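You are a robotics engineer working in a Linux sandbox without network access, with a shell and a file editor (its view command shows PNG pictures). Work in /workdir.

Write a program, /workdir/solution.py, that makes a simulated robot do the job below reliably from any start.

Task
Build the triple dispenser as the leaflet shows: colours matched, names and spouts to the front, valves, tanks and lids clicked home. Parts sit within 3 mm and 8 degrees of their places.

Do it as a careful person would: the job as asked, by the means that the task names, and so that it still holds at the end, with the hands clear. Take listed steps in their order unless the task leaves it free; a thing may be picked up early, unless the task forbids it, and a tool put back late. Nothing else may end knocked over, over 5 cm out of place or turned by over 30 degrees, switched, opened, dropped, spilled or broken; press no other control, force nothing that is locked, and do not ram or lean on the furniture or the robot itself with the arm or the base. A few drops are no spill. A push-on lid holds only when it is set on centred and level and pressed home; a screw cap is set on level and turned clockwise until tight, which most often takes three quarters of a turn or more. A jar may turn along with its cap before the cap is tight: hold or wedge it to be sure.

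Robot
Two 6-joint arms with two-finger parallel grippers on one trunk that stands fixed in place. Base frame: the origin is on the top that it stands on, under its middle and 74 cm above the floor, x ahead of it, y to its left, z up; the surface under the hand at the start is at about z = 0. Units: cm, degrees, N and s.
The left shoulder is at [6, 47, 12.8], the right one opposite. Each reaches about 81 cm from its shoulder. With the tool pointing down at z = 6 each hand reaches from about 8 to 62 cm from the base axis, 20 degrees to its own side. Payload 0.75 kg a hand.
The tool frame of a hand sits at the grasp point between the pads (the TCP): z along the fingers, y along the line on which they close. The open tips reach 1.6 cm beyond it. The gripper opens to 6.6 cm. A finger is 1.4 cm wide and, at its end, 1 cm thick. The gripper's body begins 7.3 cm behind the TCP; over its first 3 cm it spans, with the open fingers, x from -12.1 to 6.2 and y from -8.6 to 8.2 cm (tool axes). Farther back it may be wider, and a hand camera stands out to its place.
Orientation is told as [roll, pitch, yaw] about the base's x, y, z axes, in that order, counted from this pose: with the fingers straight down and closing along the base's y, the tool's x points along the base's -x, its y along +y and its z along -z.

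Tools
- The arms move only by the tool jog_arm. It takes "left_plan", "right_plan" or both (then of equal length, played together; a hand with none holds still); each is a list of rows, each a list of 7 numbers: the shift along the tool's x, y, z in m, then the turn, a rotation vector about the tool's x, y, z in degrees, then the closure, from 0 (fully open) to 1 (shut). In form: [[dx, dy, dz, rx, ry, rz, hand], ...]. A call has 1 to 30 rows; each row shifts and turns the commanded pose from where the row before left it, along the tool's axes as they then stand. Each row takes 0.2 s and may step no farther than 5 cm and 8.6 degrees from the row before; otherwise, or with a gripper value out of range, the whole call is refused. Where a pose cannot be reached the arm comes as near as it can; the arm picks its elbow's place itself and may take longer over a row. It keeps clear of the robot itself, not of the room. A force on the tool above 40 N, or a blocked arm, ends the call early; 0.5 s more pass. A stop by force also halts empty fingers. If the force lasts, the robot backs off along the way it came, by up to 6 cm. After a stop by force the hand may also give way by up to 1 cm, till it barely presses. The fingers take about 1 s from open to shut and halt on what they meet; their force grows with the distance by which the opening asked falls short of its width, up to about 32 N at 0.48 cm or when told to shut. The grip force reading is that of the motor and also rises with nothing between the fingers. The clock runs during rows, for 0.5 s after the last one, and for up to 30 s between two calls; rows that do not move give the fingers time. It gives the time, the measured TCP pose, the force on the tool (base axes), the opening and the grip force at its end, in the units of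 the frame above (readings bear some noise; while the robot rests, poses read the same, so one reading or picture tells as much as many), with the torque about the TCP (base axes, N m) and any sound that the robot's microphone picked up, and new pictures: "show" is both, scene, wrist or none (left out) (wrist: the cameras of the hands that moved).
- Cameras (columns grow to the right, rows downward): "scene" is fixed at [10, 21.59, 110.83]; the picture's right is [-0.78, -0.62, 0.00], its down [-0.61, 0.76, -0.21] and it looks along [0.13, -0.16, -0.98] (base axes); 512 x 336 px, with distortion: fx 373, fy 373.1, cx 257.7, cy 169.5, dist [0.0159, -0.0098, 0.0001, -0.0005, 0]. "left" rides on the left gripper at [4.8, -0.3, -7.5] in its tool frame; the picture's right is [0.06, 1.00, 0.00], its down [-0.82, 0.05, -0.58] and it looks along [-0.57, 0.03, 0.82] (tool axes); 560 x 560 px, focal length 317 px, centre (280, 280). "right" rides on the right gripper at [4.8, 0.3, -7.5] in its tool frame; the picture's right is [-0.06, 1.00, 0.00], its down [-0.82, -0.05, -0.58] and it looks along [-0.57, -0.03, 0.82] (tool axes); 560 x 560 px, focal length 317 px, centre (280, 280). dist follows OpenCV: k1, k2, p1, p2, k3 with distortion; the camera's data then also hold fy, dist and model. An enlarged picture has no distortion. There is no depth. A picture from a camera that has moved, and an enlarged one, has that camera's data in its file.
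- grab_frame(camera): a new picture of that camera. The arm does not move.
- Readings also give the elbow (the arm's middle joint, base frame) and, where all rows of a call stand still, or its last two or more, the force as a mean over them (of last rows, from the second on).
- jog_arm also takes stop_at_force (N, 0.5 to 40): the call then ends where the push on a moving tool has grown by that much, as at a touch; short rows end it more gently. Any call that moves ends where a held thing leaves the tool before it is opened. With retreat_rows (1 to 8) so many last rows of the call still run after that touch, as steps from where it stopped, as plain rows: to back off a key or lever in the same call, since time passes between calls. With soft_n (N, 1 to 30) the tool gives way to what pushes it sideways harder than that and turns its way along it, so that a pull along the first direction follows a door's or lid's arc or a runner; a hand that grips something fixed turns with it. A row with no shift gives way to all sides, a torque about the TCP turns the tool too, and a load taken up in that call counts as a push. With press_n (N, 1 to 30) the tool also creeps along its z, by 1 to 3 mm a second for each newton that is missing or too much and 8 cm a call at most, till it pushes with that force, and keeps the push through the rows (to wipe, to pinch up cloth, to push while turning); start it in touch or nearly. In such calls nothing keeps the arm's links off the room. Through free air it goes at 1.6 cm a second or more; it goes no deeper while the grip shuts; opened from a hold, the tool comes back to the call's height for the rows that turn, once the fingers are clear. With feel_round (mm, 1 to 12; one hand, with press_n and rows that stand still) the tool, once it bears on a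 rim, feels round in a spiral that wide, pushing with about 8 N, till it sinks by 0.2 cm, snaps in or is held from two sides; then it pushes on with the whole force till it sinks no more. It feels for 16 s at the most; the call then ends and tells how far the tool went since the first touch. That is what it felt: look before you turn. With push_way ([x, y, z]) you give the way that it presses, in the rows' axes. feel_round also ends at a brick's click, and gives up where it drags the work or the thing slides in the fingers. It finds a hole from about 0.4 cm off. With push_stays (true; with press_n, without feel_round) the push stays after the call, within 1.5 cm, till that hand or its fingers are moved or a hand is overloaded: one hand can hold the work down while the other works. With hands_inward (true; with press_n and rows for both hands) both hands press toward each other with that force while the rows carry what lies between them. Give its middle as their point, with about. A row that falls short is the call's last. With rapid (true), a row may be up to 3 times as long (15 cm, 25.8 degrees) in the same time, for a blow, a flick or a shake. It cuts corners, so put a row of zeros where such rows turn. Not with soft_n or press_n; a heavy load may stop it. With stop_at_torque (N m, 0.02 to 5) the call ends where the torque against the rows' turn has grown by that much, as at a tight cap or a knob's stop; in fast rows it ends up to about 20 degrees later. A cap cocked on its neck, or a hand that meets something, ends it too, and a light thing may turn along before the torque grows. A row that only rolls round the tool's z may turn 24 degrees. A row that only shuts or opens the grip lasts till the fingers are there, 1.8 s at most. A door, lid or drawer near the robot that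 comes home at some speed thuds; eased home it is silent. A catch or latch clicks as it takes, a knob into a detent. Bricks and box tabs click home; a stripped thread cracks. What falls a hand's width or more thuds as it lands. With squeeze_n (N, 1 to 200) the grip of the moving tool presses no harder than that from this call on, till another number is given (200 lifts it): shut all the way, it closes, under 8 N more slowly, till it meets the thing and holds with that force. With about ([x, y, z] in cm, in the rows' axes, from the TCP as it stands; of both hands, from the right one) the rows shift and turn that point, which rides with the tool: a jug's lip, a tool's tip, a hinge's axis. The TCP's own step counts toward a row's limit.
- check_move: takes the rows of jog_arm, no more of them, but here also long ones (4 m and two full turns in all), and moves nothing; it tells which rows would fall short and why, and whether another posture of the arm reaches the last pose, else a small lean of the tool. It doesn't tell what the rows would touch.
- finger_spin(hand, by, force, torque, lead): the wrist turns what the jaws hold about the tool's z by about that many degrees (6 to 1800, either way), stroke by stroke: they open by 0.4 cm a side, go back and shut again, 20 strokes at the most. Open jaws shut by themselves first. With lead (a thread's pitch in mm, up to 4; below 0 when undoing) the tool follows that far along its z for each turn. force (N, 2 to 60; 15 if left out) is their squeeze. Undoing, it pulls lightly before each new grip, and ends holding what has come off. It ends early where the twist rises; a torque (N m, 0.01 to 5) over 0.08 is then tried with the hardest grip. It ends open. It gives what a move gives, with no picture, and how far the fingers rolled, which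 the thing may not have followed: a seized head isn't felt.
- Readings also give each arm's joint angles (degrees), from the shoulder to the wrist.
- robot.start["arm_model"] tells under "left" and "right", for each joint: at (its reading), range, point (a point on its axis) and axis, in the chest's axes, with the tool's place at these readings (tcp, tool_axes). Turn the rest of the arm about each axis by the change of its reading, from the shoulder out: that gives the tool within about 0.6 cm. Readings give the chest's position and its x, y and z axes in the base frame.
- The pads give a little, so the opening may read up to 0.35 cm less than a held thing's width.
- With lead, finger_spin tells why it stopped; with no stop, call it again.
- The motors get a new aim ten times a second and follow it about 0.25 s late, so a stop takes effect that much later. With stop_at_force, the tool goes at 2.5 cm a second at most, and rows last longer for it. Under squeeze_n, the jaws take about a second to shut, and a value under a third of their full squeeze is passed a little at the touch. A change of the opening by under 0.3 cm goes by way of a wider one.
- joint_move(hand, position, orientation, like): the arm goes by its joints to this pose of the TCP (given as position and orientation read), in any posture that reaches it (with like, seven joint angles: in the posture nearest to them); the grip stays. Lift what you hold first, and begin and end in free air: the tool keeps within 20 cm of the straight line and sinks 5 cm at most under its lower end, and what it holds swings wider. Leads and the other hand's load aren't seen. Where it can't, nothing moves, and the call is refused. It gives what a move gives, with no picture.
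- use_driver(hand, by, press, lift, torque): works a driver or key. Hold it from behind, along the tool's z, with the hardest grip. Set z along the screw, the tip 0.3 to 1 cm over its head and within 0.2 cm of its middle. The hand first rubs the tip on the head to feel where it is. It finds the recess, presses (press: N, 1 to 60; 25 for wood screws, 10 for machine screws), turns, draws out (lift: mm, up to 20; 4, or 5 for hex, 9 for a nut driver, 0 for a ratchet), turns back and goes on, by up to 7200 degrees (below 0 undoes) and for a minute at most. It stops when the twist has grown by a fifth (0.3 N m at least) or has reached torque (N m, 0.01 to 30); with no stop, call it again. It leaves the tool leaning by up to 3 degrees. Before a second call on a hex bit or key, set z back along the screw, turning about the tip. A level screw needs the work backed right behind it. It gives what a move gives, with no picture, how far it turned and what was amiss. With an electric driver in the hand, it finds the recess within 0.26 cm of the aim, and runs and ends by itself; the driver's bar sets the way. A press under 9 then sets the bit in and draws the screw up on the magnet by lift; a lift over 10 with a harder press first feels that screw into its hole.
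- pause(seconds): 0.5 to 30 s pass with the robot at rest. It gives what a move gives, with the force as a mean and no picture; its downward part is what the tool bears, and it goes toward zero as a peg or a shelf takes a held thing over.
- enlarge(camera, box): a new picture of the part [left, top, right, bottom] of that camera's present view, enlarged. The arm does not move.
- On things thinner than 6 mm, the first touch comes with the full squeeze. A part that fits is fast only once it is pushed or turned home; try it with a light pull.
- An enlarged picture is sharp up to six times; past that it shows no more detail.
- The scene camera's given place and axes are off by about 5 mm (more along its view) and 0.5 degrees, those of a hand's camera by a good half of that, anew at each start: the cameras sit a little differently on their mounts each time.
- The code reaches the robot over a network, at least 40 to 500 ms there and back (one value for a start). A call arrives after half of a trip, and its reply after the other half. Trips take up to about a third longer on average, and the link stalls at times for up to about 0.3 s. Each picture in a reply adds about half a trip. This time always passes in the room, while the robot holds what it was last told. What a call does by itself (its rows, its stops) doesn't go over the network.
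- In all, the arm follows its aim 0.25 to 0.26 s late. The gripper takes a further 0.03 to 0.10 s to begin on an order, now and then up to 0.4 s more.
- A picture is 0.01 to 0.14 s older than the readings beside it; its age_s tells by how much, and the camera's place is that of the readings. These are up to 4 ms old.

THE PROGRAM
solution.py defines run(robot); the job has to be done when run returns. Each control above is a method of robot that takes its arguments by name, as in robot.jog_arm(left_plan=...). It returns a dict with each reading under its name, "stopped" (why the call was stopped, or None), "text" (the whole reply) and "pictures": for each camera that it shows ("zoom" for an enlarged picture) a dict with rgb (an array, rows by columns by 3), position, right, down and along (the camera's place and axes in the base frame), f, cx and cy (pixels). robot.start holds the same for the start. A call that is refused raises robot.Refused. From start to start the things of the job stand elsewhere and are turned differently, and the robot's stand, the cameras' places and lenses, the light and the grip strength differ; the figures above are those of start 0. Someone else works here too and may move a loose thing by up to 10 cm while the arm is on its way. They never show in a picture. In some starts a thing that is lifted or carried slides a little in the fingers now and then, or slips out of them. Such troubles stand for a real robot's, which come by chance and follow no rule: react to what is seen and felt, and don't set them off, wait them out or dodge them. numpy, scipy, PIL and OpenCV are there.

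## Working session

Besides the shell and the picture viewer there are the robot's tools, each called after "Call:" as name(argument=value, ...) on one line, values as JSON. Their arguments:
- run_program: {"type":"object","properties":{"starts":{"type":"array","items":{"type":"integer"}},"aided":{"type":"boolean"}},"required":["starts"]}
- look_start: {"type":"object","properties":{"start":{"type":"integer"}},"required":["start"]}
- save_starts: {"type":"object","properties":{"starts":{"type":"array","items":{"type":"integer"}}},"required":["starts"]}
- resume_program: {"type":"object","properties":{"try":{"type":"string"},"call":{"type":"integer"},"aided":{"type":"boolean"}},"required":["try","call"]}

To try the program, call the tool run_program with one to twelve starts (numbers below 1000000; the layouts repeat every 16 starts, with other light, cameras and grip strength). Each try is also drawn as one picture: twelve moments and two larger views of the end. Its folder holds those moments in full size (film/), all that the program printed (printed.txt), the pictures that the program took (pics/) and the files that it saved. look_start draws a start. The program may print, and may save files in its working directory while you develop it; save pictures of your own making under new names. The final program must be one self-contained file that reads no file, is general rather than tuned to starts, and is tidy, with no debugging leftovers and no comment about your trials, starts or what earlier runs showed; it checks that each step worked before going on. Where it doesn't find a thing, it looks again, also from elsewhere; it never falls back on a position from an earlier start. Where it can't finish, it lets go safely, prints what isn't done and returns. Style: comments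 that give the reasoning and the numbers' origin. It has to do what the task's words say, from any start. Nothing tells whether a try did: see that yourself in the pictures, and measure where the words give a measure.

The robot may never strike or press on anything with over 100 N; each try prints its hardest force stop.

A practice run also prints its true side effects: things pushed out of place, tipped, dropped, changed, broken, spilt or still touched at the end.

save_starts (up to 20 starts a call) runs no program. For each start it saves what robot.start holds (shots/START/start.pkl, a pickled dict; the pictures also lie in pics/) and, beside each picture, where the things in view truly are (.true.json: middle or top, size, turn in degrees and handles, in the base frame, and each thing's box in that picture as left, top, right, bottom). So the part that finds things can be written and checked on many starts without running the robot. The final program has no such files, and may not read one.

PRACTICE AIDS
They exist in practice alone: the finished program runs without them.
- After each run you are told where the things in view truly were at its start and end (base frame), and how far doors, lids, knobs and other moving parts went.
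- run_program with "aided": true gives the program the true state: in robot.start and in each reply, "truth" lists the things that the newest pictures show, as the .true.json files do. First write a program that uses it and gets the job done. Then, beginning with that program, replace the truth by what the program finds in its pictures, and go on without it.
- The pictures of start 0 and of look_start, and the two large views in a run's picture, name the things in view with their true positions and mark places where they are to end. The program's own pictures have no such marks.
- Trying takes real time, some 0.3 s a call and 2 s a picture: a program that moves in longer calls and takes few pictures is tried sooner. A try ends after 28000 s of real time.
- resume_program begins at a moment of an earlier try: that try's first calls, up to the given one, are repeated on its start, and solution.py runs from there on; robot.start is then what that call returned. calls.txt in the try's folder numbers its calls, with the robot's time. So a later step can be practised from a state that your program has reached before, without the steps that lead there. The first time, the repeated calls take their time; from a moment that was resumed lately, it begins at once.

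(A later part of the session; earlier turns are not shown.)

```bash
cd /workdir; cat src/30_vision.py src/50_eye.py
```

```text
# ---------------------------------------------------------------------------
# Vision. A thing's pose is found by moving its model until the model's
# outline lies on the edges of the right colour in the picture.
# ---------------------------------------------------------------------------

def table_colour(pixels):
    """The commonest tint among the lighter pixels: that of the bare table."""
    pixels = pixels[pixels.sum(1) > 180] + 1.0
    tint = np.log(pixels[:, [0, 2]] / pixels[:, [1]])
    middle = np.median(tint, 0)
    for radius in (0.15, 0.08, 0.05, 0.05):
        distance = norm(tint - middle, axis=1)
        near = distance <= max(radius, distance.min())
        middle = np.median(tint[near], 0)
    return np.median(pixels[near], 0)


def likeness(pixels, colour):
    """How much pixels (divided by the table's colour) look like this colour:
    about 0 for the table and 1 for a solid part. Black and white are told by
    ratios of brightness, so that a shadow does not weaken their edges."""
    red, green, blue = np.moveaxis(pixels, -1, 0)
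    mean = (red + green + blue) / 3
    if colour == "black":
        return -np.log(mean + 0.06) / 1.2
    if colour == "white":
        return np.log(np.minimum(np.minimum(red, green), blue) + 0.15) / 0.45
    warm = (red - blue) * 0.707 / (mean + 0.08)
    leafy = (2 * green - red - blue) * 0.408 / (mean + 0.08)
    if colour == "orange":
        return np.clip(warm / 0.6, -0.05, 1.3)
    if colour == "green":
        return np.clip(leafy / 0.42, -0.05, 1.3)
    return np.clip((-warm - 0.1 - np.maximum(leafy, 0)) / 0.62, -0.05, 1.3)


class View:
    """One picture. Its methods take points and poses in the camera's axes."""

    def __init__(self, picture, white):
        self.image = (picture["rgb"] / white).astype(np.float32)
        self.size = np.array(self.image.shape[1::-1])
        self.f = picture["f"]
        self.centre = np.array([picture["cx"], picture["cy"]]) - 0.5

    def pixels(self, points):
        return self.centre + self.f * points[..., :2] / np.maximum(points[..., 2:], 0.3)

    def rays(self, pixels):
        return np.concatenate([(pixels - self.centre) / self.f, np.ones(pixels.shape[:-1] + (1,))], -1)

    def inside(self, pixels, border=4):
        return ((pixels > border) & (pixels < self.size - 1 - border)).all(-1)

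    def sample(self, pixels):
        flat = pixels.reshape(len(pixels), -1, 2).astype(np.float32)
        values = cv2.remap(self.image, flat[..., 0], flat[..., 1], cv2.INTER_LINEAR,
                           borderMode=cv2.BORDER_REPLICATE)
        return values.reshape(pixels.shape[:-1] + (3,))

    def cast(self, scene, pixels):
        """Which of the scene's (solid, pose) each pixel shows (-1: none), and at what depth."""
        rays, depth, which = self.rays(pixels), np.full(len(pixels), np.inf), np.full(len(pixels), -1)
        for index, (solid, pose) in enumerate(scene):
            corners = apply(pose, solid.corners)
            if corners[:, 2].max() < 0.3:
                continue
            hull = self.pixels(corners)
            near = np.flatnonzero(((pixels > hull.min(0)) & (pixels < hull.max(0))).all(1))
            if len(near):
                normals = solid.planes[:, :3] @ pose[:3, :3].T
                slope = rays[near] @ normals.T + 1e-12
                reach = (normals @ pose[:3, 3] - solid.planes[:, 3]) / slope
                enter = np.where(slope < 0, reach, 0).max(1)
                leave = np.where(slope > 0, reach, np.inf).min(1)
                hit = (enter < leave) & (enter < depth[near])
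                depth[near[hit]], which[near[hit]] = enter[hit], index
        return which, depth

    def mask(self, scene, grow=0):
        mask = np.zeros(self.image.shape[:2], np.uint8)
        for solid, pose in scene:
            corners = apply(pose, solid.corners)
            if corners[:, 2].min() > 0.3:
                hull = cv2.convexHull(np.round(self.pixels(corners) * 8).astype(np.int32))
                cv2.fillConvexPoly(mask, hull, 1, shift=3)
        return (cv2.dilate(mask, np.ones((2 * grow + 1,) * 2, np.uint8)) if grow else mask) > 0

    def align(self, solids, pose, others, reach):
        """Slides a model up to `reach` pixels to where its colours stand out
        most from what surrounds it. Gives the new pose and that contrast."""
        drawn = self.mask([(solid, pose) for solid in solids if solid.colour])
        if not drawn.any():
            return pose, 0.0
        x, y, width, height = cv2.boundingRect(drawn.astype(np.uint8))
        room = reach + 6
        window = np.s_[max(y - room, 0):y + height + room, max(x - room, 0):x + width + room]
        free, total = ~self.mask(others)[window], 0.0
        for colour in {solid.colour for solid in solids} - {None}:
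            shape = self.mask([(solid, pose) for solid in solids if solid.colour == colour and not solid.hole])
            shape = (shape & ~self.mask([(solid, pose) for solid in solids if solid.hole]))[window].astype(np.float32)
            pattern = shape - cv2.GaussianBlur(shape, (0, 0), 3)
            like = likeness(self.image[window], colour).clip(0, 1.3)
            detail = cv2.copyMakeBorder((like - cv2.GaussianBlur(like, (0, 0), 8)) * free, *[reach] * 4, cv2.BORDER_CONSTANT)
            total = total + cv2.matchTemplate(detail, pattern, cv2.TM_CCORR) / (np.abs(pattern).sum() + 30)
        _, contrast, _, place = cv2.minMaxLoc(total)
        middle = np.array([x + width / 2, y + height / 2])
        return frame(rotation=swing(self.rays(middle), self.rays(middle + place - reach))) @ pose, contrast

    def outline(self, solid, pose, step):
        """Points every `step` pixels round a solid's outline: in its own axes,
        in the picture, and the outward directions there."""
        corners = apply(pose, solid.corners)
        if corners[:, 2].min() < 1:
            return np.zeros((0, 3)), np.zeros((0, 2)), np.zeros((0, 2))
        flat = self.pixels(corners)
        a = cv2.convexHull(flat.astype(np.float32), returnPoints=False)[:, 0]
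        b = np.roll(a, -1)
        sides = flat[b] - flat[a]
        lengths = norm(sides, axis=1) + 1e-9
        ends = np.r_[0, np.cumsum(lengths)]
        along = np.arange(step / 2, ends[-1], step)
        k = np.searchsorted(ends, along) - 1
        a, b, share = a[k], b[k], ((along - ends[k]) / lengths[k])[:, None]
        pixels = flat[a] + share * sides[k]
        normals = sides[k, ::-1] * (1, -1) / lengths[k, None]
        normals *= np.sign(((pixels - flat.mean(0)) * normals).sum(1))[:, None]
        share = share * corners[a, 2:] / (share * corners[a, 2:] + (1 - share) * corners[b, 2:])
        return solid.corners[a] * (1 - share) + solid.corners[b] * share, pixels, normals

    def edges(self, pixels, normals, colour, reach):
        """Looks up to `reach` pixels along each normal for the step out of this
        colour. Gives the edge's offset and its strength."""
        steps = np.arange(-reach - 4, reach + 4.1, 0.5)
        sideways = np.array([-1.5, 0, 1.5])[:, None] * (normals[:, ::-1] * (1, -1))[:, None, None]
        line = self.sample(pixels[:, None, None] + steps[:, None, None] * normals[:, None, None] + sideways).mean(2)
        # A face seen at a glancing angle mirrors the room and keeps only a quarter
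        # of its colour. Levelling off the scale makes its outer edge the strongest.
        like = likeness(line, colour)
        total = np.cumsum(0.55 * np.tanh(like / 0.3) if colour in COLOURS else like, 1)
        k, rows = np.arange(8, len(steps) - 8), np.arange(len(pixels))
        strength = (total[:, k - 1] - total[:, k - 6] - total[:, k + 5] + total[:, k]) / 5
        best = np.argmax(np.minimum(strength, 0.4 + 0.3 * strength) * (1 - 0.5 * (steps[k] / reach) ** 2), 1)
        # The share of each pixel that has the inner colour places the edge to a fraction of a pixel.
        around = line[rows[:, None], k[best, None] + np.arange(-7, 8)]
        inner, outer = around[:, 1:4].mean(1), around[:, -4:-1].mean(1)
        contrast = inner - outer
        share = np.einsum("nkc,nc->nk", around[:, 3:-3] - outer[:, None], contrast)
        share = np.clip(share / ((contrast ** 2).sum(1, keepdims=True) + 1e-9), 0, 1)
        return steps[k[best]] + (share.sum(1) - 4.5) / 2, strength[rows, best]


class Fit:
    """A model fitted to a view.

    `pose` and `cov` say where the solids are expected in the camera's axes and
    how surely (as a twist in the solids' own axes); `others` are the (solid,
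    pose) that may hide them. Afterwards `pose` and `cov` include what the
    picture shows, `seen` counts the outline points that ought to be visible
    and `support` is the share of them that lie on an edge."""

    # Neighbouring edge points share their errors, so each counts as worse than it is.
    EDGE_SIGMA = 1.3
    WEAKEST_EDGE = 0.14

    def __init__(self, view, solids, pose, cov, others=(), reaches=(14, 8, 4, 3), step=5):
        self.view, self.solids, self.others, self.step = view, solids, list(others), step
        prior, change = np.linalg.inv(cov), np.zeros(6)
        self.pose, self.information = pose, np.zeros((6, 6))
        # An enlarged picture also enlarges what the model has wrong.
        scale = float(np.clip(view.f / 450, 1, 2))
        sigma = self.EDGE_SIGMA * scale
        for reach in np.round(np.multiply(reaches, scale)):
            points, targets, normals = self.measure(reach)
            for width in (reach, 0.6 * reach, 0.35 * reach, 0.35 * reach):
                error, slopes = self.errors(points, targets, normals)
                weights = 1 / (1 + (error / width) ** 2) ** 2 / max(sigma, 0.35 * reach) ** 2
                self.information = slopes.T @ (slopes * weights[:, None])
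                change -= np.linalg.solve(self.information + prior, slopes.T @ (weights * error) + prior @ change)
                self.pose = pose @ twist(change)
        self.on_edge = np.abs(self.errors(points, targets, normals)[0]) < sigma
        self.targets = targets
        self.cov = np.linalg.inv(self.information + prior)
        self.change = change
        self.surprise = float(np.sqrt(change @ prior @ change))
        self.hits = int(self.on_edge.sum())
        self.support = self.hits / max(self.seen, 1)

    def measure(self, reach):
        view = self.view
        drawn = [(k, s) for k, s in enumerate(self.solids) if s.colour]
        outlines = [view.outline(solid, self.pose, self.step) for _, solid in drawn]
        owner = np.concatenate([np.full(len(o[0]), k) for (k, _), o in zip(drawn, outlines)]).astype(int)
        points, pixels, normals = (np.concatenate(column) for column in zip(*outlines))
        scene = [(solid, self.pose) for solid in self.solids] + self.others
        colours = np.array([solid.colour or "" for solid, _ in scene] + [""])
        colour, hole = colours[owner], np.array([s.hole for s in self.solids])[owner]
        # A point counts if nothing lies before it, and its own colour does not go on beyond it.
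        own = len(self.solids)
        within = view.cast(scene, pixels - 0.7 * normals)[0]
        beyond, behind = view.cast(scene, pixels + 3 * normals)
        depth = apply(self.pose, points)[:, 2]
        open_beyond = (colours[beyond] != colour) & ((beyond < own) | (behind > depth - 0.6))
        visible = (within < own) & (colours[within] == colour) & (hole | open_beyond) & view.inside(pixels)
        self.seen = int(visible.sum())
        normals = np.where(hole[:, None], -normals, normals)
        found, offsets = np.zeros(len(points), bool), np.zeros(len(points))
        for name in set(colour[visible]):
            k = np.flatnonzero(visible & (colour == name))
            offsets[k], strength = view.edges(pixels[k], normals[k], name, reach)
            found[k] = strength > self.WEAKEST_EDGE
        # An edge that borders on something nearer is that thing's edge.
        targets = pixels + offsets[:, None] * normals
        found[found] = view.cast(self.others, (targets + 2 * normals)[found])[1] > depth[found] - 0.6
        return points[found], targets[found], normals[found]

    def errors(self, points, targets, normals):
        """The points' distances from their edges, and how these change with a twist."""
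        seen = apply(self.pose, points)
        depth = np.maximum(seen[:, 2:], 0.3)
        slope = np.c_[normals, -(normals * seen[:, :2]).sum(1, keepdims=True) / depth] * self.view.f / depth
        slope = slope @ self.pose[:3, :3]
        error = ((self.view.pixels(seen) - targets) * normals).sum(1)
        return error, np.c_[slope, np.radians(np.cross(points, slope))]


# ---------------------------------------------------------------------------
# The hand cameras, tied to the calibration.
# ---------------------------------------------------------------------------

# What no model of a fixed thing gets right: shifts and turns of its fit.
MODEL_ERROR = spread(0.025, 0.025, 0.04, 0.15, 0.15, 0.08)


class Eye:
    """The camera on an arm's hand, with its latest picture."""

    def __init__(self, arm):
        self.arm, self.calibration = arm, arm.calibration
        picture = arm.robot.start["pictures"][arm.side]
        # The fingers fill the sides of a picture from row 205 down; the table shows above them.
        self.white = table_colour(picture["rgb"][:200].reshape(-1, 3))
        self.view = View(picture, self.white)
        self.find_mount()

    def look(self):
        picture = self.arm.robot.grab_frame(camera=self.arm.side)["pictures"][self.arm.side]
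        self.arm.is_read_at(picture_pose(picture) @ inv(self.arm.nominal_mount))
        self.view = View(picture, self.white)
        return self.view

    def zoom(self, point, radius):
        """An enlarged view of a ball round a point."""
        seen = apply(inv(self.arm.camera()), point)
        half = np.clip(self.view.f * radius / max(seen[2], 1), self.view.size[0] / 12, self.view.size[0] / 2 - 1)
        middle = np.clip(self.view.pixels(seen), half, self.view.size - half)
        box = [int(round(value)) for value in (*(middle - half), *(middle + half))]
        picture = self.arm.robot.enlarge(camera=self.arm.side, box=box)["pictures"]["zoom"]
        self.arm.is_read_at(picture_pose(picture) @ inv(self.arm.nominal_mount))
        return View(picture, self.white)

    def find_mount(self):
        """The fingers' outline tells how the camera really sits on the hand."""
        rows = Calibration.MOUNT[self.arm.side]

        def expect():
            slopes = np.zeros((6, 40))
            slopes[:, rows] = -adjoint(self.arm.mount())
            return inv(self.arm.mount()), slopes

        pose, slopes = expect()
        fit = Fit(self.view, finger_solids(self.arm.opening), pose, slopes @ self.calibration.cov @ slopes.T,
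                  reaches=(30, 22, 12, 6, 3, 3), step=3)
        if fit.support > 0.8:
            self.calibration.update(expect, fit, spread(0.02, 0.02, 0.03, 0.05, 0.05, 0.05))

    def fingers(self, margin=0.12):
        return [(solid, inv(self.arm.mount())) for solid in finger_solids(self.arm.opening, margin)]

    def scene(self, things):
        """These things as (solid, pose) in the camera's axes."""
        to_camera = inv(self.arm.camera())
        return [(solid, to_camera @ thing.pose) for thing in things for solid in thing.solids]

    def carried(self, part):
        """The same for a part in this hand, whose pose is in the tool's axes."""
        return [(solid, inv(self.arm.mount()) @ part.pose) for solid in part.solids] if part else []

    def expectation(self, pose, on_base):
        """A function that predicts where the camera sees a pose, given in the
        dispenser's axes or the robot's, and how that depends on the calibration."""
        side = self.arm.side

        def expect():
            slopes = np.zeros((6, 40))
            world = self.calibration.base() @ pose if on_base else pose
            if on_base:
                slopes[:, Calibration.BASE] = adjoint(inv(world) @ frame(self.calibration.state[:3]))[:, [0, 1, 2, 5]]
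            joints = -adjoint(inv(world) @ self.arm.pose()) @ jacobian(self.arm.true_joints(), side)
            slopes[:, Calibration.OFFSETS[side]] = slopes[:, Calibration.PLAY[side]] = joints
            slopes[:, Calibration.MOUNT[side]] = -adjoint(inv(world) @ self.arm.camera())
            return inv(self.arm.camera()) @ world, slopes

        return expect

    def fit(self, solids, expect, own, others, view=None):
        """Fits solids near where they are expected, searching as far as that is in doubt."""
        view = view or self.view
        pose, slopes = expect()
        cov = 2 * slopes @ self.calibration.cov @ slopes.T + own
        corners = np.concatenate([solid.corners for solid in solids if solid.colour])
        seen = apply(pose, corners)
        corners = corners[view.inside(view.pixels(seen), -40) & (seen[:, 2] > 1)]
        changes = np.linalg.cholesky(cov).T
        moved = np.array([(view.pixels(apply(pose @ twist(change), corners)) - view.pixels(apply(pose, corners))).ravel()
                          for change in changes])
        reach = int(np.clip(2.5 * norm(moved) / max(len(corners), 1) ** 0.5, 5, 60))

        def fit_from(start):
            return Fit(view, solids, start, cov, others, reaches=(min(reach, 14), min(reach, 8), 5, 3, 3))

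        fit = fit_from(view.align(solids, pose, others, reach)[0] if reach > 9 else pose)
        if fit.support < 0.7 and reach > 40 and fit.seen > 100:
            # So far off, a large thing is not only shifted but warped. It is sought
            # again from a grid of starts along the two ways that are most in doubt.
            ways = np.linalg.svd(moved, full_matrices=False)[0].T[:2] @ changes
            starts = [view.align(solids, pose @ twist(steps @ ways), others, 24)
                      for steps in itertools.product(np.arange(-1.8, 1.9, 0.6), repeat=2)]
            starts.sort(key=lambda start: -start[1])
            fit = max([fit] + [fit_from(start) for start, _ in starts[:4]], key=lambda fit: fit.hits)
        return fit

    def find_dispenser(self):
        """Searches the picture, redrawn as from above, for the three coloured
        pairs of rims. Gives a score (near 3 for a clear view), pose and colour order."""
        per_cm, best = 2.5, (0.0, None, None)
        steps = np.arange(-34, 34, 1 / per_cm)
        across = np.abs(np.arange(-10, 11)) / per_cm
        for yaw in range(-24, 25, 4):
            ahead = shift(34, 0, 0) @ turn(z=yaw)
            columns = dict.fromkeys(COLOURS, 0.0)
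            for x, z, (a, b) in ((0, DECK + SOCKET_RIM, (2.5, 2.5)), (SLOT_X, FLOOR + SLOT_RIM, (0.9, 2.9))):
                grid = np.stack(np.meshgrid(steps + x, steps, [z], indexing="ij"), -1)[:, :, 0]
                pixels = self.view.pixels(apply(inv(self.arm.camera()) @ ahead, grid))
                above = self.view.sample(pixels)
                off_rim = np.maximum(across[:, None] - a, across - b)
                near, far = np.exp(-(off_rim / 0.4) ** 2), np.exp(-off_rim ** 2)
                for colour in COLOURS:
                    like = likeness(above, colour).clip(0, 1) * self.view.inside(pixels)
                    rim = cv2.filter2D(like, -1, near / near.sum() - far / far.sum())
                    columns[colour] = columns[colour] + np.sqrt(cv2.dilate(rim, None).clip(0))
            for order in itertools.permutations(COLOURS):
                total = sum(np.roll(columns[colour], round(k * PITCH * per_cm), 1) for colour, k in zip(order, (-1, 0, 1)))
                _, score, _, (j, i) = cv2.minMaxLoc(cv2.GaussianBlur(total, (0, 0), 1))
                if score > best[0]:
                    best = score, ahead @ shift(steps[i], steps[j]), order
        return best

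    def leaflet_scores(self, poses):
        """For each pose, how much whiter the picture is inside the sheet's edges than outside."""
        across, up = np.linspace(-20, 20, 24), np.linspace(1, 20, 8)
        white = likeness(cv2.GaussianBlur(self.view.image, (0, 0), 1), "white").clip(0, 1.2)
        white[self.view.mask(self.fingers(0.4))] = np.nan
        sides = []
        for inset in (0.6, -0.6):
            edge = [(inset, y, 0) for y in across] + [(x, y, 0) for x in up for y in both(21 - inset)]
            edge = np.c_[apply(turn(y=-60), edge), np.ones(len(edge))]
            pixels = self.view.pixels((edge @ (inv(self.arm.camera()) @ poses).transpose(0, 2, 1))[..., :3])
            columns, rows = np.moveaxis(np.round(pixels).astype(int).clip(0, self.view.size - 1), -1, 0)
            sides.append(np.where(self.view.inside(pixels), white[rows, columns], np.nan))
        return np.nansum((sides[0] - sides[1]).clip(-0.4, 0.4), 1)

    def spot(self, known):
        """The loose parts in the picture. `known` things are looked past."""
        view, camera = self.view, self.arm.camera()
        others = self.scene(known) + self.fingers()
        rays = view.rays(np.stack(np.meshgrid(*map(np.arange, view.size)), -1)) @ camera[:3, :3].T
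        ground = camera[:3, 3] + rays * (camera[2, 3] - 2) / np.maximum(-rays[..., 2:], 0.01)
        # Past 60 degrees from the vertical, things hide each other and their places are too unsure.
        free = (-rays[..., 2] > 0.5 * norm(rays, axis=2)) & (np.abs(ground[..., :2] - (38, 0)) < (36, 70)).all(2)
        free &= ~view.mask(others, grow=2)
        smooth, found = cv2.GaussianBlur(view.image, (0, 0), 1), []
        for colour in (*COLOURS, "black", "white"):
            like = likeness(smooth, colour)
            if colour == "white":
                like = like - cv2.morphologyEx(like, cv2.MORPH_OPEN, np.ones((25, 25), np.uint8))
            patches = (like > (0.55 if colour == "black" else 0.25)) & free
            for contour in cv2.findContours(patches.astype(np.uint8), cv2.RETR_EXTERNAL, cv2.CHAIN_APPROX_NONE)[0]:
                contour = contour if colour in COLOURS else cv2.convexHull(contour)
                if cv2.contourArea(contour) > 50:
                    blob = (cv2.drawContours(np.zeros(free.shape, np.uint8), [contour], 0, 1, -1) > 0) & free
                    match = blob.sum() > 50 and self.identify(blob, colour, float(np.median(like[blob])), free, others)
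                    if match:
                        found.append(match)
                        free &= ~view.mask(self.scene([match]))
        return found

    def identify(self, blob, colour, depth_of_colour, free, others):
        """Tries each kind of part on a patch of colour. Gives the part that fits best, if any does."""
        view, camera, best = self.view, self.arm.camera(), (0, None)
        # The table shows through a tank, which leaves it little more than half the colour.
        kinds = ["tank"] * (depth_of_colour < 0.9) + ["plate", "valve", "lid"] * (depth_of_colour > 0.6)
        kinds = {"white": ["strainer"], "black": ["seal"]}.get(colour, kinds)
        target = np.argwhere(blob).mean(0)[::-1]

        def on_table(pixel, height):
            ray = camera[:3, :3] @ view.rays(pixel)
            return (camera[:3, 3] - ray * (camera[2, 3] - height) / ray[2]) * (1, 1, 0)

        for kind in kinds:
            trials = []
            for yaw in range(0, {"plate": 180, "valve": 90}.get(kind, 1), 15):
                part = Thing(kind, colour, turn(z=yaw))
                height = part.middle()[2]
                part.pose[:3, 3] = on_table(target, height)
                for _ in range(3):
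                    shape = view.mask(self.scene([part])[:1]) & free
                    moments = cv2.moments(shape.astype(np.uint8))
                    middle = np.array([moments["m10"], moments["m01"]]) / moments["m00"] if shape.any() else target
                    part.pose[:3, 3] += on_table(target, height) - on_table(middle, height)
                trials.append(((shape & blob).sum() / (shape | blob).sum(), part))
            overlap, part = max(trials, key=lambda trial: trial[0])
            if overlap > 0.5:
                fit = self.fit(part.solids, self.expectation(part.pose, False), spread(0.4, 0.4, 0.05, 0.3, 0.3, 8), others)
                part.pose, part.evidence = camera @ fit.pose, fit.hits * fit.support * overlap ** 2
                score = overlap + fit.support
                if fit.support > 0.6 and fit.hits > 6 and score > best[0]:
                    best = score, part
        return best[1]

    def read_front(self, part, others):
        """Looks closely for a plate's name or a valve's spout. If the picture
        tells, turns the part's pose so that they face its front and returns True."""
        if part.kind == "plate" and abs(self.facing(part)) < 0.33:
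            return False
        view = self.zoom(part.middle(), 6)
        others = self.scene(others) + self.fingers()
        fit = self.fit(part.solids, self.expectation(part.pose, False), spread(0.15, 0.15, 0.05, 0.3, 0.3, 3), others, view)
        if fit.support < 0.6:
            return False

        def visible(points, pose):
            """The pixels of those of the points that nothing hides."""
            seen = apply(pose, points)
            pixels = view.pixels(seen)
            depth = view.cast([(solid, pose) for solid in part.solids[:2]] + others, pixels)[1]
            return pixels[view.inside(pixels) & (depth > seen[:, 2] - 0.1)]

        if part.kind == "plate":
            away = 0 if self.facing(part) > 0 else 180
            grid = [(-0.7, y, z) for y in np.linspace(-1.6, 1.6, 50) for z in np.linspace(1.1, 1.9, 12)]
            pixels = visible(grid, fit.pose @ turn(z=away))
            if len(pixels) < len(grid) / 2:
                return False
            # White letters lift the colour's weakest channel well above that of the bare face.
            weakest = view.sample(pixels[:, None]).min(2)
            lettered = (weakest > 1.5 * np.percentile(weakest, 20) + 0.03).mean()
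            if 0.03 < lettered < 0.1:
                return False
            yaw = away if lettered >= 0.1 else away + 180
        else:
            # Polished metal mirrors light and dark in streaks, where the table is even.
            light = np.log(cv2.GaussianBlur(view.image.mean(2), (0, 0), 1.5) + 0.1)
            streaks = np.hypot(*np.gradient(light)) * view.f / fit.pose[2, 3]
            grid = [(x, y, 1.5) for x in np.linspace(-4.6, -3, 16) for y in np.linspace(-0.4, 0.4, 7)]
            shares = []
            for yaw in range(0, 360, 90):
                columns, rows = visible(grid, fit.pose @ turn(z=yaw)).astype(int).T
                shares.append((streaks[rows, columns] > 1.0).mean() if len(rows) > 25 else np.nan)
            shares = np.array(shares)
            if (shares > 0.35).sum() != 1 or (shares > 0.2).sum() != 1:
                return False
            yaw = 90 * np.nanargmax(shares)
        part.pose, part.front_known = part.pose @ turn(z=yaw), True
        return True

    def facing(self, part):
        """The cosine between a part's front and the way to the camera."""
        way = self.arm.camera()[:3, 3] - part.middle()
        return -part.pose[:3, 0] @ way / norm(way)
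```

```bash
cd /workdir; cat src/40_arm.py
```

```text
# ---------------------------------------------------------------------------
# The arms. Joints: waist, shoulder, elbow, forearm roll, wrist pitch, tool
# roll. Link lengths and ranges are those of robot.start["arm_model"].
# ---------------------------------------------------------------------------

SHOULDERS = {"left": np.array([6.0, 47.0, 12.8]), "right": np.array([6.0, -47.0, 12.8])}
UPPER_ARM, FOREARM, HAND = np.array([6.0, 0.0, 30.0]), 30.0, 19.97
JOINT_AXES = (2, 1, 1, 2, 1, 2)
DOWN = frame(rotation=np.diag([-1.0, 1.0, -1.0]))    # the tool at roll = pitch = yaw = 0


class Trouble(Exception):
    """A step did not go as meant, and may be tried again."""


def links(q, side):
    """The frame of each joint after it has turned, and last the tool's."""
    pose, frames = frame(SHOULDERS[side]), []
    offsets = (0, 0, 0), (0, 0, 0), UPPER_ARM, (0, 0, FOREARM), (0, 0, 0), (0, 0, 0)
    for angle, axis, offset in zip(q, JOINT_AXES, offsets):
        pose = pose @ frame(offset, rot(np.eye(3)[axis] * angle))
        frames.append(pose)
    return frames + [pose @ shift(z=HAND)]


def forward(q, side):
    return links(q, side)[-1]


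def jacobian(q, side):
    """The tool's twist, in its own axes, for a degree of each joint."""
    *joints, tool = links(q, side)
    return np.array([adjoint(inv(tool) @ joint)[:, 3 + axis] for joint, axis in zip(joints, JOINT_AXES)]).T


def inverse(pose, side):
    """The joint angles for a tool pose, elbow up, or None beyond the reach."""
    x, y, z = pose[:3, 3] - HAND * pose[:3, 2] - SHOULDERS[side]
    upper, span = norm(UPPER_ARM), norm((x, y, z))
    bend = (span ** 2 - upper ** 2 - FOREARM ** 2) / (2 * upper * FOREARM)
    if abs(bend) >= 1:
        return None
    bend, crook = np.arccos(bend), np.arctan2(UPPER_ARM[0], UPPER_ARM[2])
    lean = np.arctan2(np.hypot(x, y), z) - np.arctan2(FOREARM * np.sin(bend), upper + FOREARM * np.cos(bend))
    arm = np.degrees([np.arctan2(y, x), lean - crook, bend + crook])
    rest = (rot((0, 0, arm[0])) @ rot((0, arm[1] + arm[2], 0))).T @ pose[:3, :3]
    return np.r_[arm, np.degrees([np.arctan2(rest[1, 2], rest[0, 2]), np.arccos(np.clip(rest[2, 2], -1, 1)),
                                  np.arctan2(rest[2, 1], -rest[2, 0])])]


def picture_pose(picture):
    axes = np.c_[picture["right"], picture["down"], picture["along"]]
    return frame(picture["position"], Rotation.from_matrix(axes).as_matrix())


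def read_pose(reading, side):
    turned = Rotation.from_euler("xyz", reading[side + "_orientation"], degrees=True)
    return frame(reading[side + "_position"], turned.as_matrix()) @ DOWN


class Calibration:
    """A Kalman filter for what the readings do not tell: the dispenser's place
    (x, y, z, heading) and, for each arm, the offsets of its joints, their
    momentary play and how its camera sits on the hand."""

    BASE = slice(0, 4)
    OFFSETS = {"left": slice(4, 10), "right": slice(22, 28)}
    PLAY = {"left": slice(10, 16), "right": slice(28, 34)}
    MOUNT = {"left": slice(16, 22), "right": slice(34, 40)}
    PLAY_SIGMA = np.array([0.1, 0.12, 0.12, 0.2, 0.2, 0.2])

    def __init__(self):
        # Most of the 2 to 6 degrees that a hand is off come from its wrist.
        arm = [1.0, 1.0, 1.0, 2.8, 2.0, 2.5, *self.PLAY_SIGMA, 0.25, 0.25, 0.35, 0.3, 0.3, 0.3]
        self.state, self.cov = np.zeros(40), spread(3, 3, 0.2, 3, *arm, *arm)

    def base(self):
        return shift(*self.state[:3]) @ turn(z=self.state[3])

    def offsets(self, side):
        return self.state[self.OFFSETS[side]] + self.state[self.PLAY[side]]

    def moved(self, side, travel):
        """The play of a joint is partly forgotten as the arm moves."""
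        keep = np.ones(40)
        keep[self.PLAY[side]] = np.exp(-(np.abs(travel) + 0.3 * np.abs(travel).max()) / 25 - 0.01)
        self.state *= keep
        self.cov *= np.outer(keep, keep)
        self.cov[self.PLAY[side], self.PLAY[side]] += np.diag((1 - keep[self.PLAY[side]] ** 2) * self.PLAY_SIGMA ** 2)

    def update(self, expect, fit, own):
        """Takes in a fit. `expect()` gives the pose that the state predicts for
        it and how that changes with the state; `own` is the covariance of what
        the state does not cover."""
        weight = fit.information @ np.linalg.inv(np.eye(6) + own @ fit.information)
        before = self.state.copy()
        for _ in range(3):
            pose, slopes = expect()
            gain = self.cov @ slopes.T @ np.linalg.solve(np.eye(6) + weight @ slopes @ self.cov @ slopes.T, weight)
            self.state = before + gain @ (untwist(inv(pose) @ fit.pose) + slopes @ (self.state - before))
        self.cov -= gain @ slopes @ self.cov
        self.cov = (self.cov + self.cov.T) / 2


class Arm:
    """One arm. Poses are true ones, as far as the calibration knows them; `q`
    are the joint angles as read and `command` those that the motors aim at."""

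    # Weight keeps each joint this far from its aim, before it is measured.
    SAG = np.array([0.0, -0.45, -0.1, 0.0, 0.0, 0.0])
    # Torque for a degree between aim and joint, in N cm.
    STIFFNESS = np.array([300.0, 560.0, 470.0, 150.0, 130.0, 40.0])
    # In a steady descent the force reading wavers by about 1 N; a rise of this much is a touch.
    TOUCH = 2.5

    def __init__(self, robot, side, calibration, sounds):
        self.robot, self.side, self.calibration, self.sounds = robot, side, calibration, sounds
        self.q, self.closure = inverse(read_pose(robot.start, side), side), 0.0
        self.take(robot.start)
        self.sag, self.way = self.SAG.copy(), np.zeros(6)
        self.drag = self.force      # what friction alone shows as an upward force on the way down
        self.command = self.q + self.sag
        self.nominal_mount = inv(read_pose(robot.start, side)) @ picture_pose(robot.start["pictures"][side])

    def take(self, reply):
        self.opening = reply[self.side + "_grip_width"]
        self.force = (reply.get(self.side + "_mean force") or reply[self.side + "_contact_force"])[2]
        self.sounds += re.findall("snap|pop", reply.get("heard") or "")
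        self.is_read_at(read_pose(reply, self.side))

    def is_read_at(self, pose):
        travel = wrap(inverse(pose, self.side) - self.q)
        self.calibration.moved(self.side, travel)
        self.q = self.q + travel

    def true_joints(self):
        return self.q + self.calibration.offsets(self.side)

    def pose(self):
        return forward(self.true_joints(), self.side)

    def mount(self):
        return self.nominal_mount @ twist(self.calibration.state[Calibration.MOUNT[self.side]])

    def camera(self):
        return self.pose() @ self.mount()

    def joints_for(self, pose):
        q = inverse(pose, self.side)
        if q is None:
            raise Trouble(f"the {self.side} hand does not reach that far")
        return q - self.calibration.offsets(self.side)

    def levers(self, point):
        """How a degree of each joint shifts this point of the tool and turns the tool, in the robot's axes."""
        axes = self.pose()[:3, :3]
        return adjoint(frame(-axes @ point, axes)) @ jacobian(self.true_joints(), self.side)

    def band(self, q):
        """How far friction keeps each joint behind its aim; the shoulder's grows with its load."""
        reach = norm((forward(q, self.side)[:3, 3] - SHOULDERS[self.side])[:2])
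        return np.array([0.06, 0.35 + 0.0165 * reach, 0.48, 0.14, 0.26, 0.17])

    def steps(self, postures):
        """The rows from each of these postures to the next."""
        poses = [forward(q, self.side) for q in postures]
        changes = [untwist(inv(a) @ b) for a, b in zip(poses, poses[1:])]
        return [[*(change[:3] / 100).tolist(), *change[3:].tolist(), self.closure] for change in changes]

    def rows(self, commands):
        """Rows that lead the aim through these joint angles, evenly in each
        joint, and at most nine tenths of the longest allowed."""
        rows = []
        for command in commands:
            count = int(np.abs(command - self.command).max() / 10) + 1
            while True:
                more = self.steps(np.linspace(self.command, command, count + 1))
                size = max(max(norm(row[:3]) / 0.045, norm(row[3:6]) / 7.7) for row in more)
                if size <= 1:
                    break
                count = max(count + 1, int(count * size))
            rows, self.command = rows + more, command
        return rows

    def still(self, count):
        return [[0, 0, 0, 0, 0, 0, self.closure]] * count

    def send(self, rows):
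        """Plays rows. If they are cut short, the robot aims at where it stands."""
        for first in range(0, len(rows), 30):
            reply = self.robot.jog_arm(**{self.side + "_plan": rows[first:first + 30]})
            self.take(reply)
            short = re.search("out of reach.*", reply["text"])
            if reply["stopped"] or short:
                self.command, self.sag, self.way = self.q.copy(), self.SAG.copy(), np.zeros(6)
                raise Trouble(f"the {self.side} arm ended early: {reply['stopped'] or short.group()}")

    def may_go(self, pose):
        """Whether the robot's guard against meeting itself lets the hand come down to a pose."""
        postures = np.linspace(self.command, self.joints_for(shift(z=4) @ pose), 5)
        rows = self.steps([*postures, self.joints_for(pose)])
        return "robot's body" not in self.robot.check_move(**{self.side + "_plan": rows})["text"]

    def follow(self, waypoints):
        """Moves through joint waypoints, leading each joint by its friction."""
        commands, last, start = [], self.q, self.q
        for q in waypoints:
            self.way = np.where(np.abs(q - last) > 0.03, np.sign(q - last), self.way)
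            commands.append(q + self.sag + self.way * self.band(q))
            last = q
        self.send(self.rows(commands) + self.still(2))
        if np.abs(last - self.q).max() > 3:
            # That is more than friction or weight can do: the aim is not where it was thought to be.
            self.command = self.command + self.q - last
        else:
            # A joint that has moved lies at the edge of its band, which shows its sag.
            # The waist bears no weight, so what it is off by is mostly chance.
            self.sag += (np.abs(self.q - start) > 0.12) * (last - self.q) * (0.3, 0.8, 0.8, 0.6, 0.6, 0.6)

    def line(self, goal):
        """Moves the tool straight to a pose, at about 12 cm a second."""
        start = self.pose()
        change = untwist(inv(start) @ goal)
        count = int(max(norm(change[:3]) / 2.5, norm(change[3:]) / 4)) + 1
        self.follow([self.joints_for(start @ twist(change * k / count)) for k in range(1, count + 1)])

    def nudge(self, step):
        """Adds a little to the aim. Joints that go on the way they went keep
        their friction, so this is far more exact than a fresh aim would be."""
        self.way = np.where(np.abs(step) > 0.03, np.sign(step), self.way)
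        self.send(self.rows([self.command + step]) + self.still(2))

    def error(self, goal, point):
        """The shift of a point of the tool, and the turn, that are missing to a pose."""
        pose = self.pose()
        return np.r_[apply(goal, point) - apply(pose, point), rotvec(goal @ inv(pose))]

    def height(self, goal, point):
        return -self.error(goal, point)[2]

    def sinking(self, point):
        """The joint steps for a centimetre straight down."""
        return np.linalg.lstsq(self.levers(point), (0, 0, -1, 0, 0, 0), rcond=None)[0]

    def steering(self, goal, point, down, gain):
        """The joint steps that lower a point of the tool and make up `gain` of
        what else it is off. Shoulder and elbow stick for long once they turn
        back, so they are only hurried or held back, and the wrist does the rest."""
        plain, weights = down * self.sinking(point), 1 / np.array([0.02, 0.02, 0.2, 0.4, 0.4, 0.3])
        wish = gain * self.error(goal, point) * (1, 1, 0, 0.7, 0.7, 0.7)
        most = np.r_[0.6 * np.abs(plain[1:3]) + 1e-3, np.full(3, np.inf)]
        return plain + np.r_[0, lsq_linear(self.levers(point)[:, 1:] * weights[:, None], wish * weights, (-most, most)).x]

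    def approach(self, goal, point, height):
        """Homes in on a goal while coming down through free air to this height
        over it. Strides of about 0.8 cm are long enough to break every joint loose."""
        for count in range(10):
            above = self.height(goal, point) - height
            if above < 0.2:
                return
            step = self.steering(goal, point, above / np.ceil(above / 0.95), 0.75)
            # The waist sticks and then jumps, so it is only told where it belongs.
            step[0] = self.joints_for(goal)[0] + self.sag[0] - self.command[0]
            self.nudge(step)
            if count and self.force > self.drag + 3 * self.TOUCH:
                break
            self.drag = max(self.drag, self.force) if count else self.force
        raise Trouble(f"the {self.side} hand met something on its way down")

    def lower(self, goal, point, height, stride, gain=0.0):
        """Goes on down after an approach. Gives False if the tool comes to bear
        on something, or a catch takes, before it is at this height."""
        snaps = self.sounds.count("snap")
        for _ in range(20):
            before = self.height(goal, point)
            if before < height + 0.08:
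                return True
            down = min(stride, before - height)
            self.nudge(self.steering(goal, point, down, gain))
            missed = down - before + self.height(goal, point)
            if self.sounds.count("snap") > snaps:
                break
            if self.force - self.drag > self.TOUCH * (1 if missed > 0.4 * down else 3):
                # While the arm is held up, the soft wrist goes on and pushes sideways; that is taken back.
                self.nudge(-max(missed, 0) * self.sinking(point))
                break
        return False

    def press(self, point, done, most):
        """Pushes straight down at a point of the tool until done(), with up to
        `most` newtons. An aim deep in the work would wind up the wrist and lever
        the column over, so a step is mostly the joints' torques for 1.8 N, and
        only for the rest the little way that a catch gives."""
        step = 0.05 * self.sinking(point) - 1.8 * np.degrees(self.levers(point)[2]) / self.STIFFNESS
        for _ in range(most):
            if done() or self.force > self.drag + most:
                break
            self.nudge(step)
        return done()

    def grip(self, opening):
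        self.closure = float(np.clip(1 - opening / 6.6, 0, 1))
        self.send(self.still(3))
```

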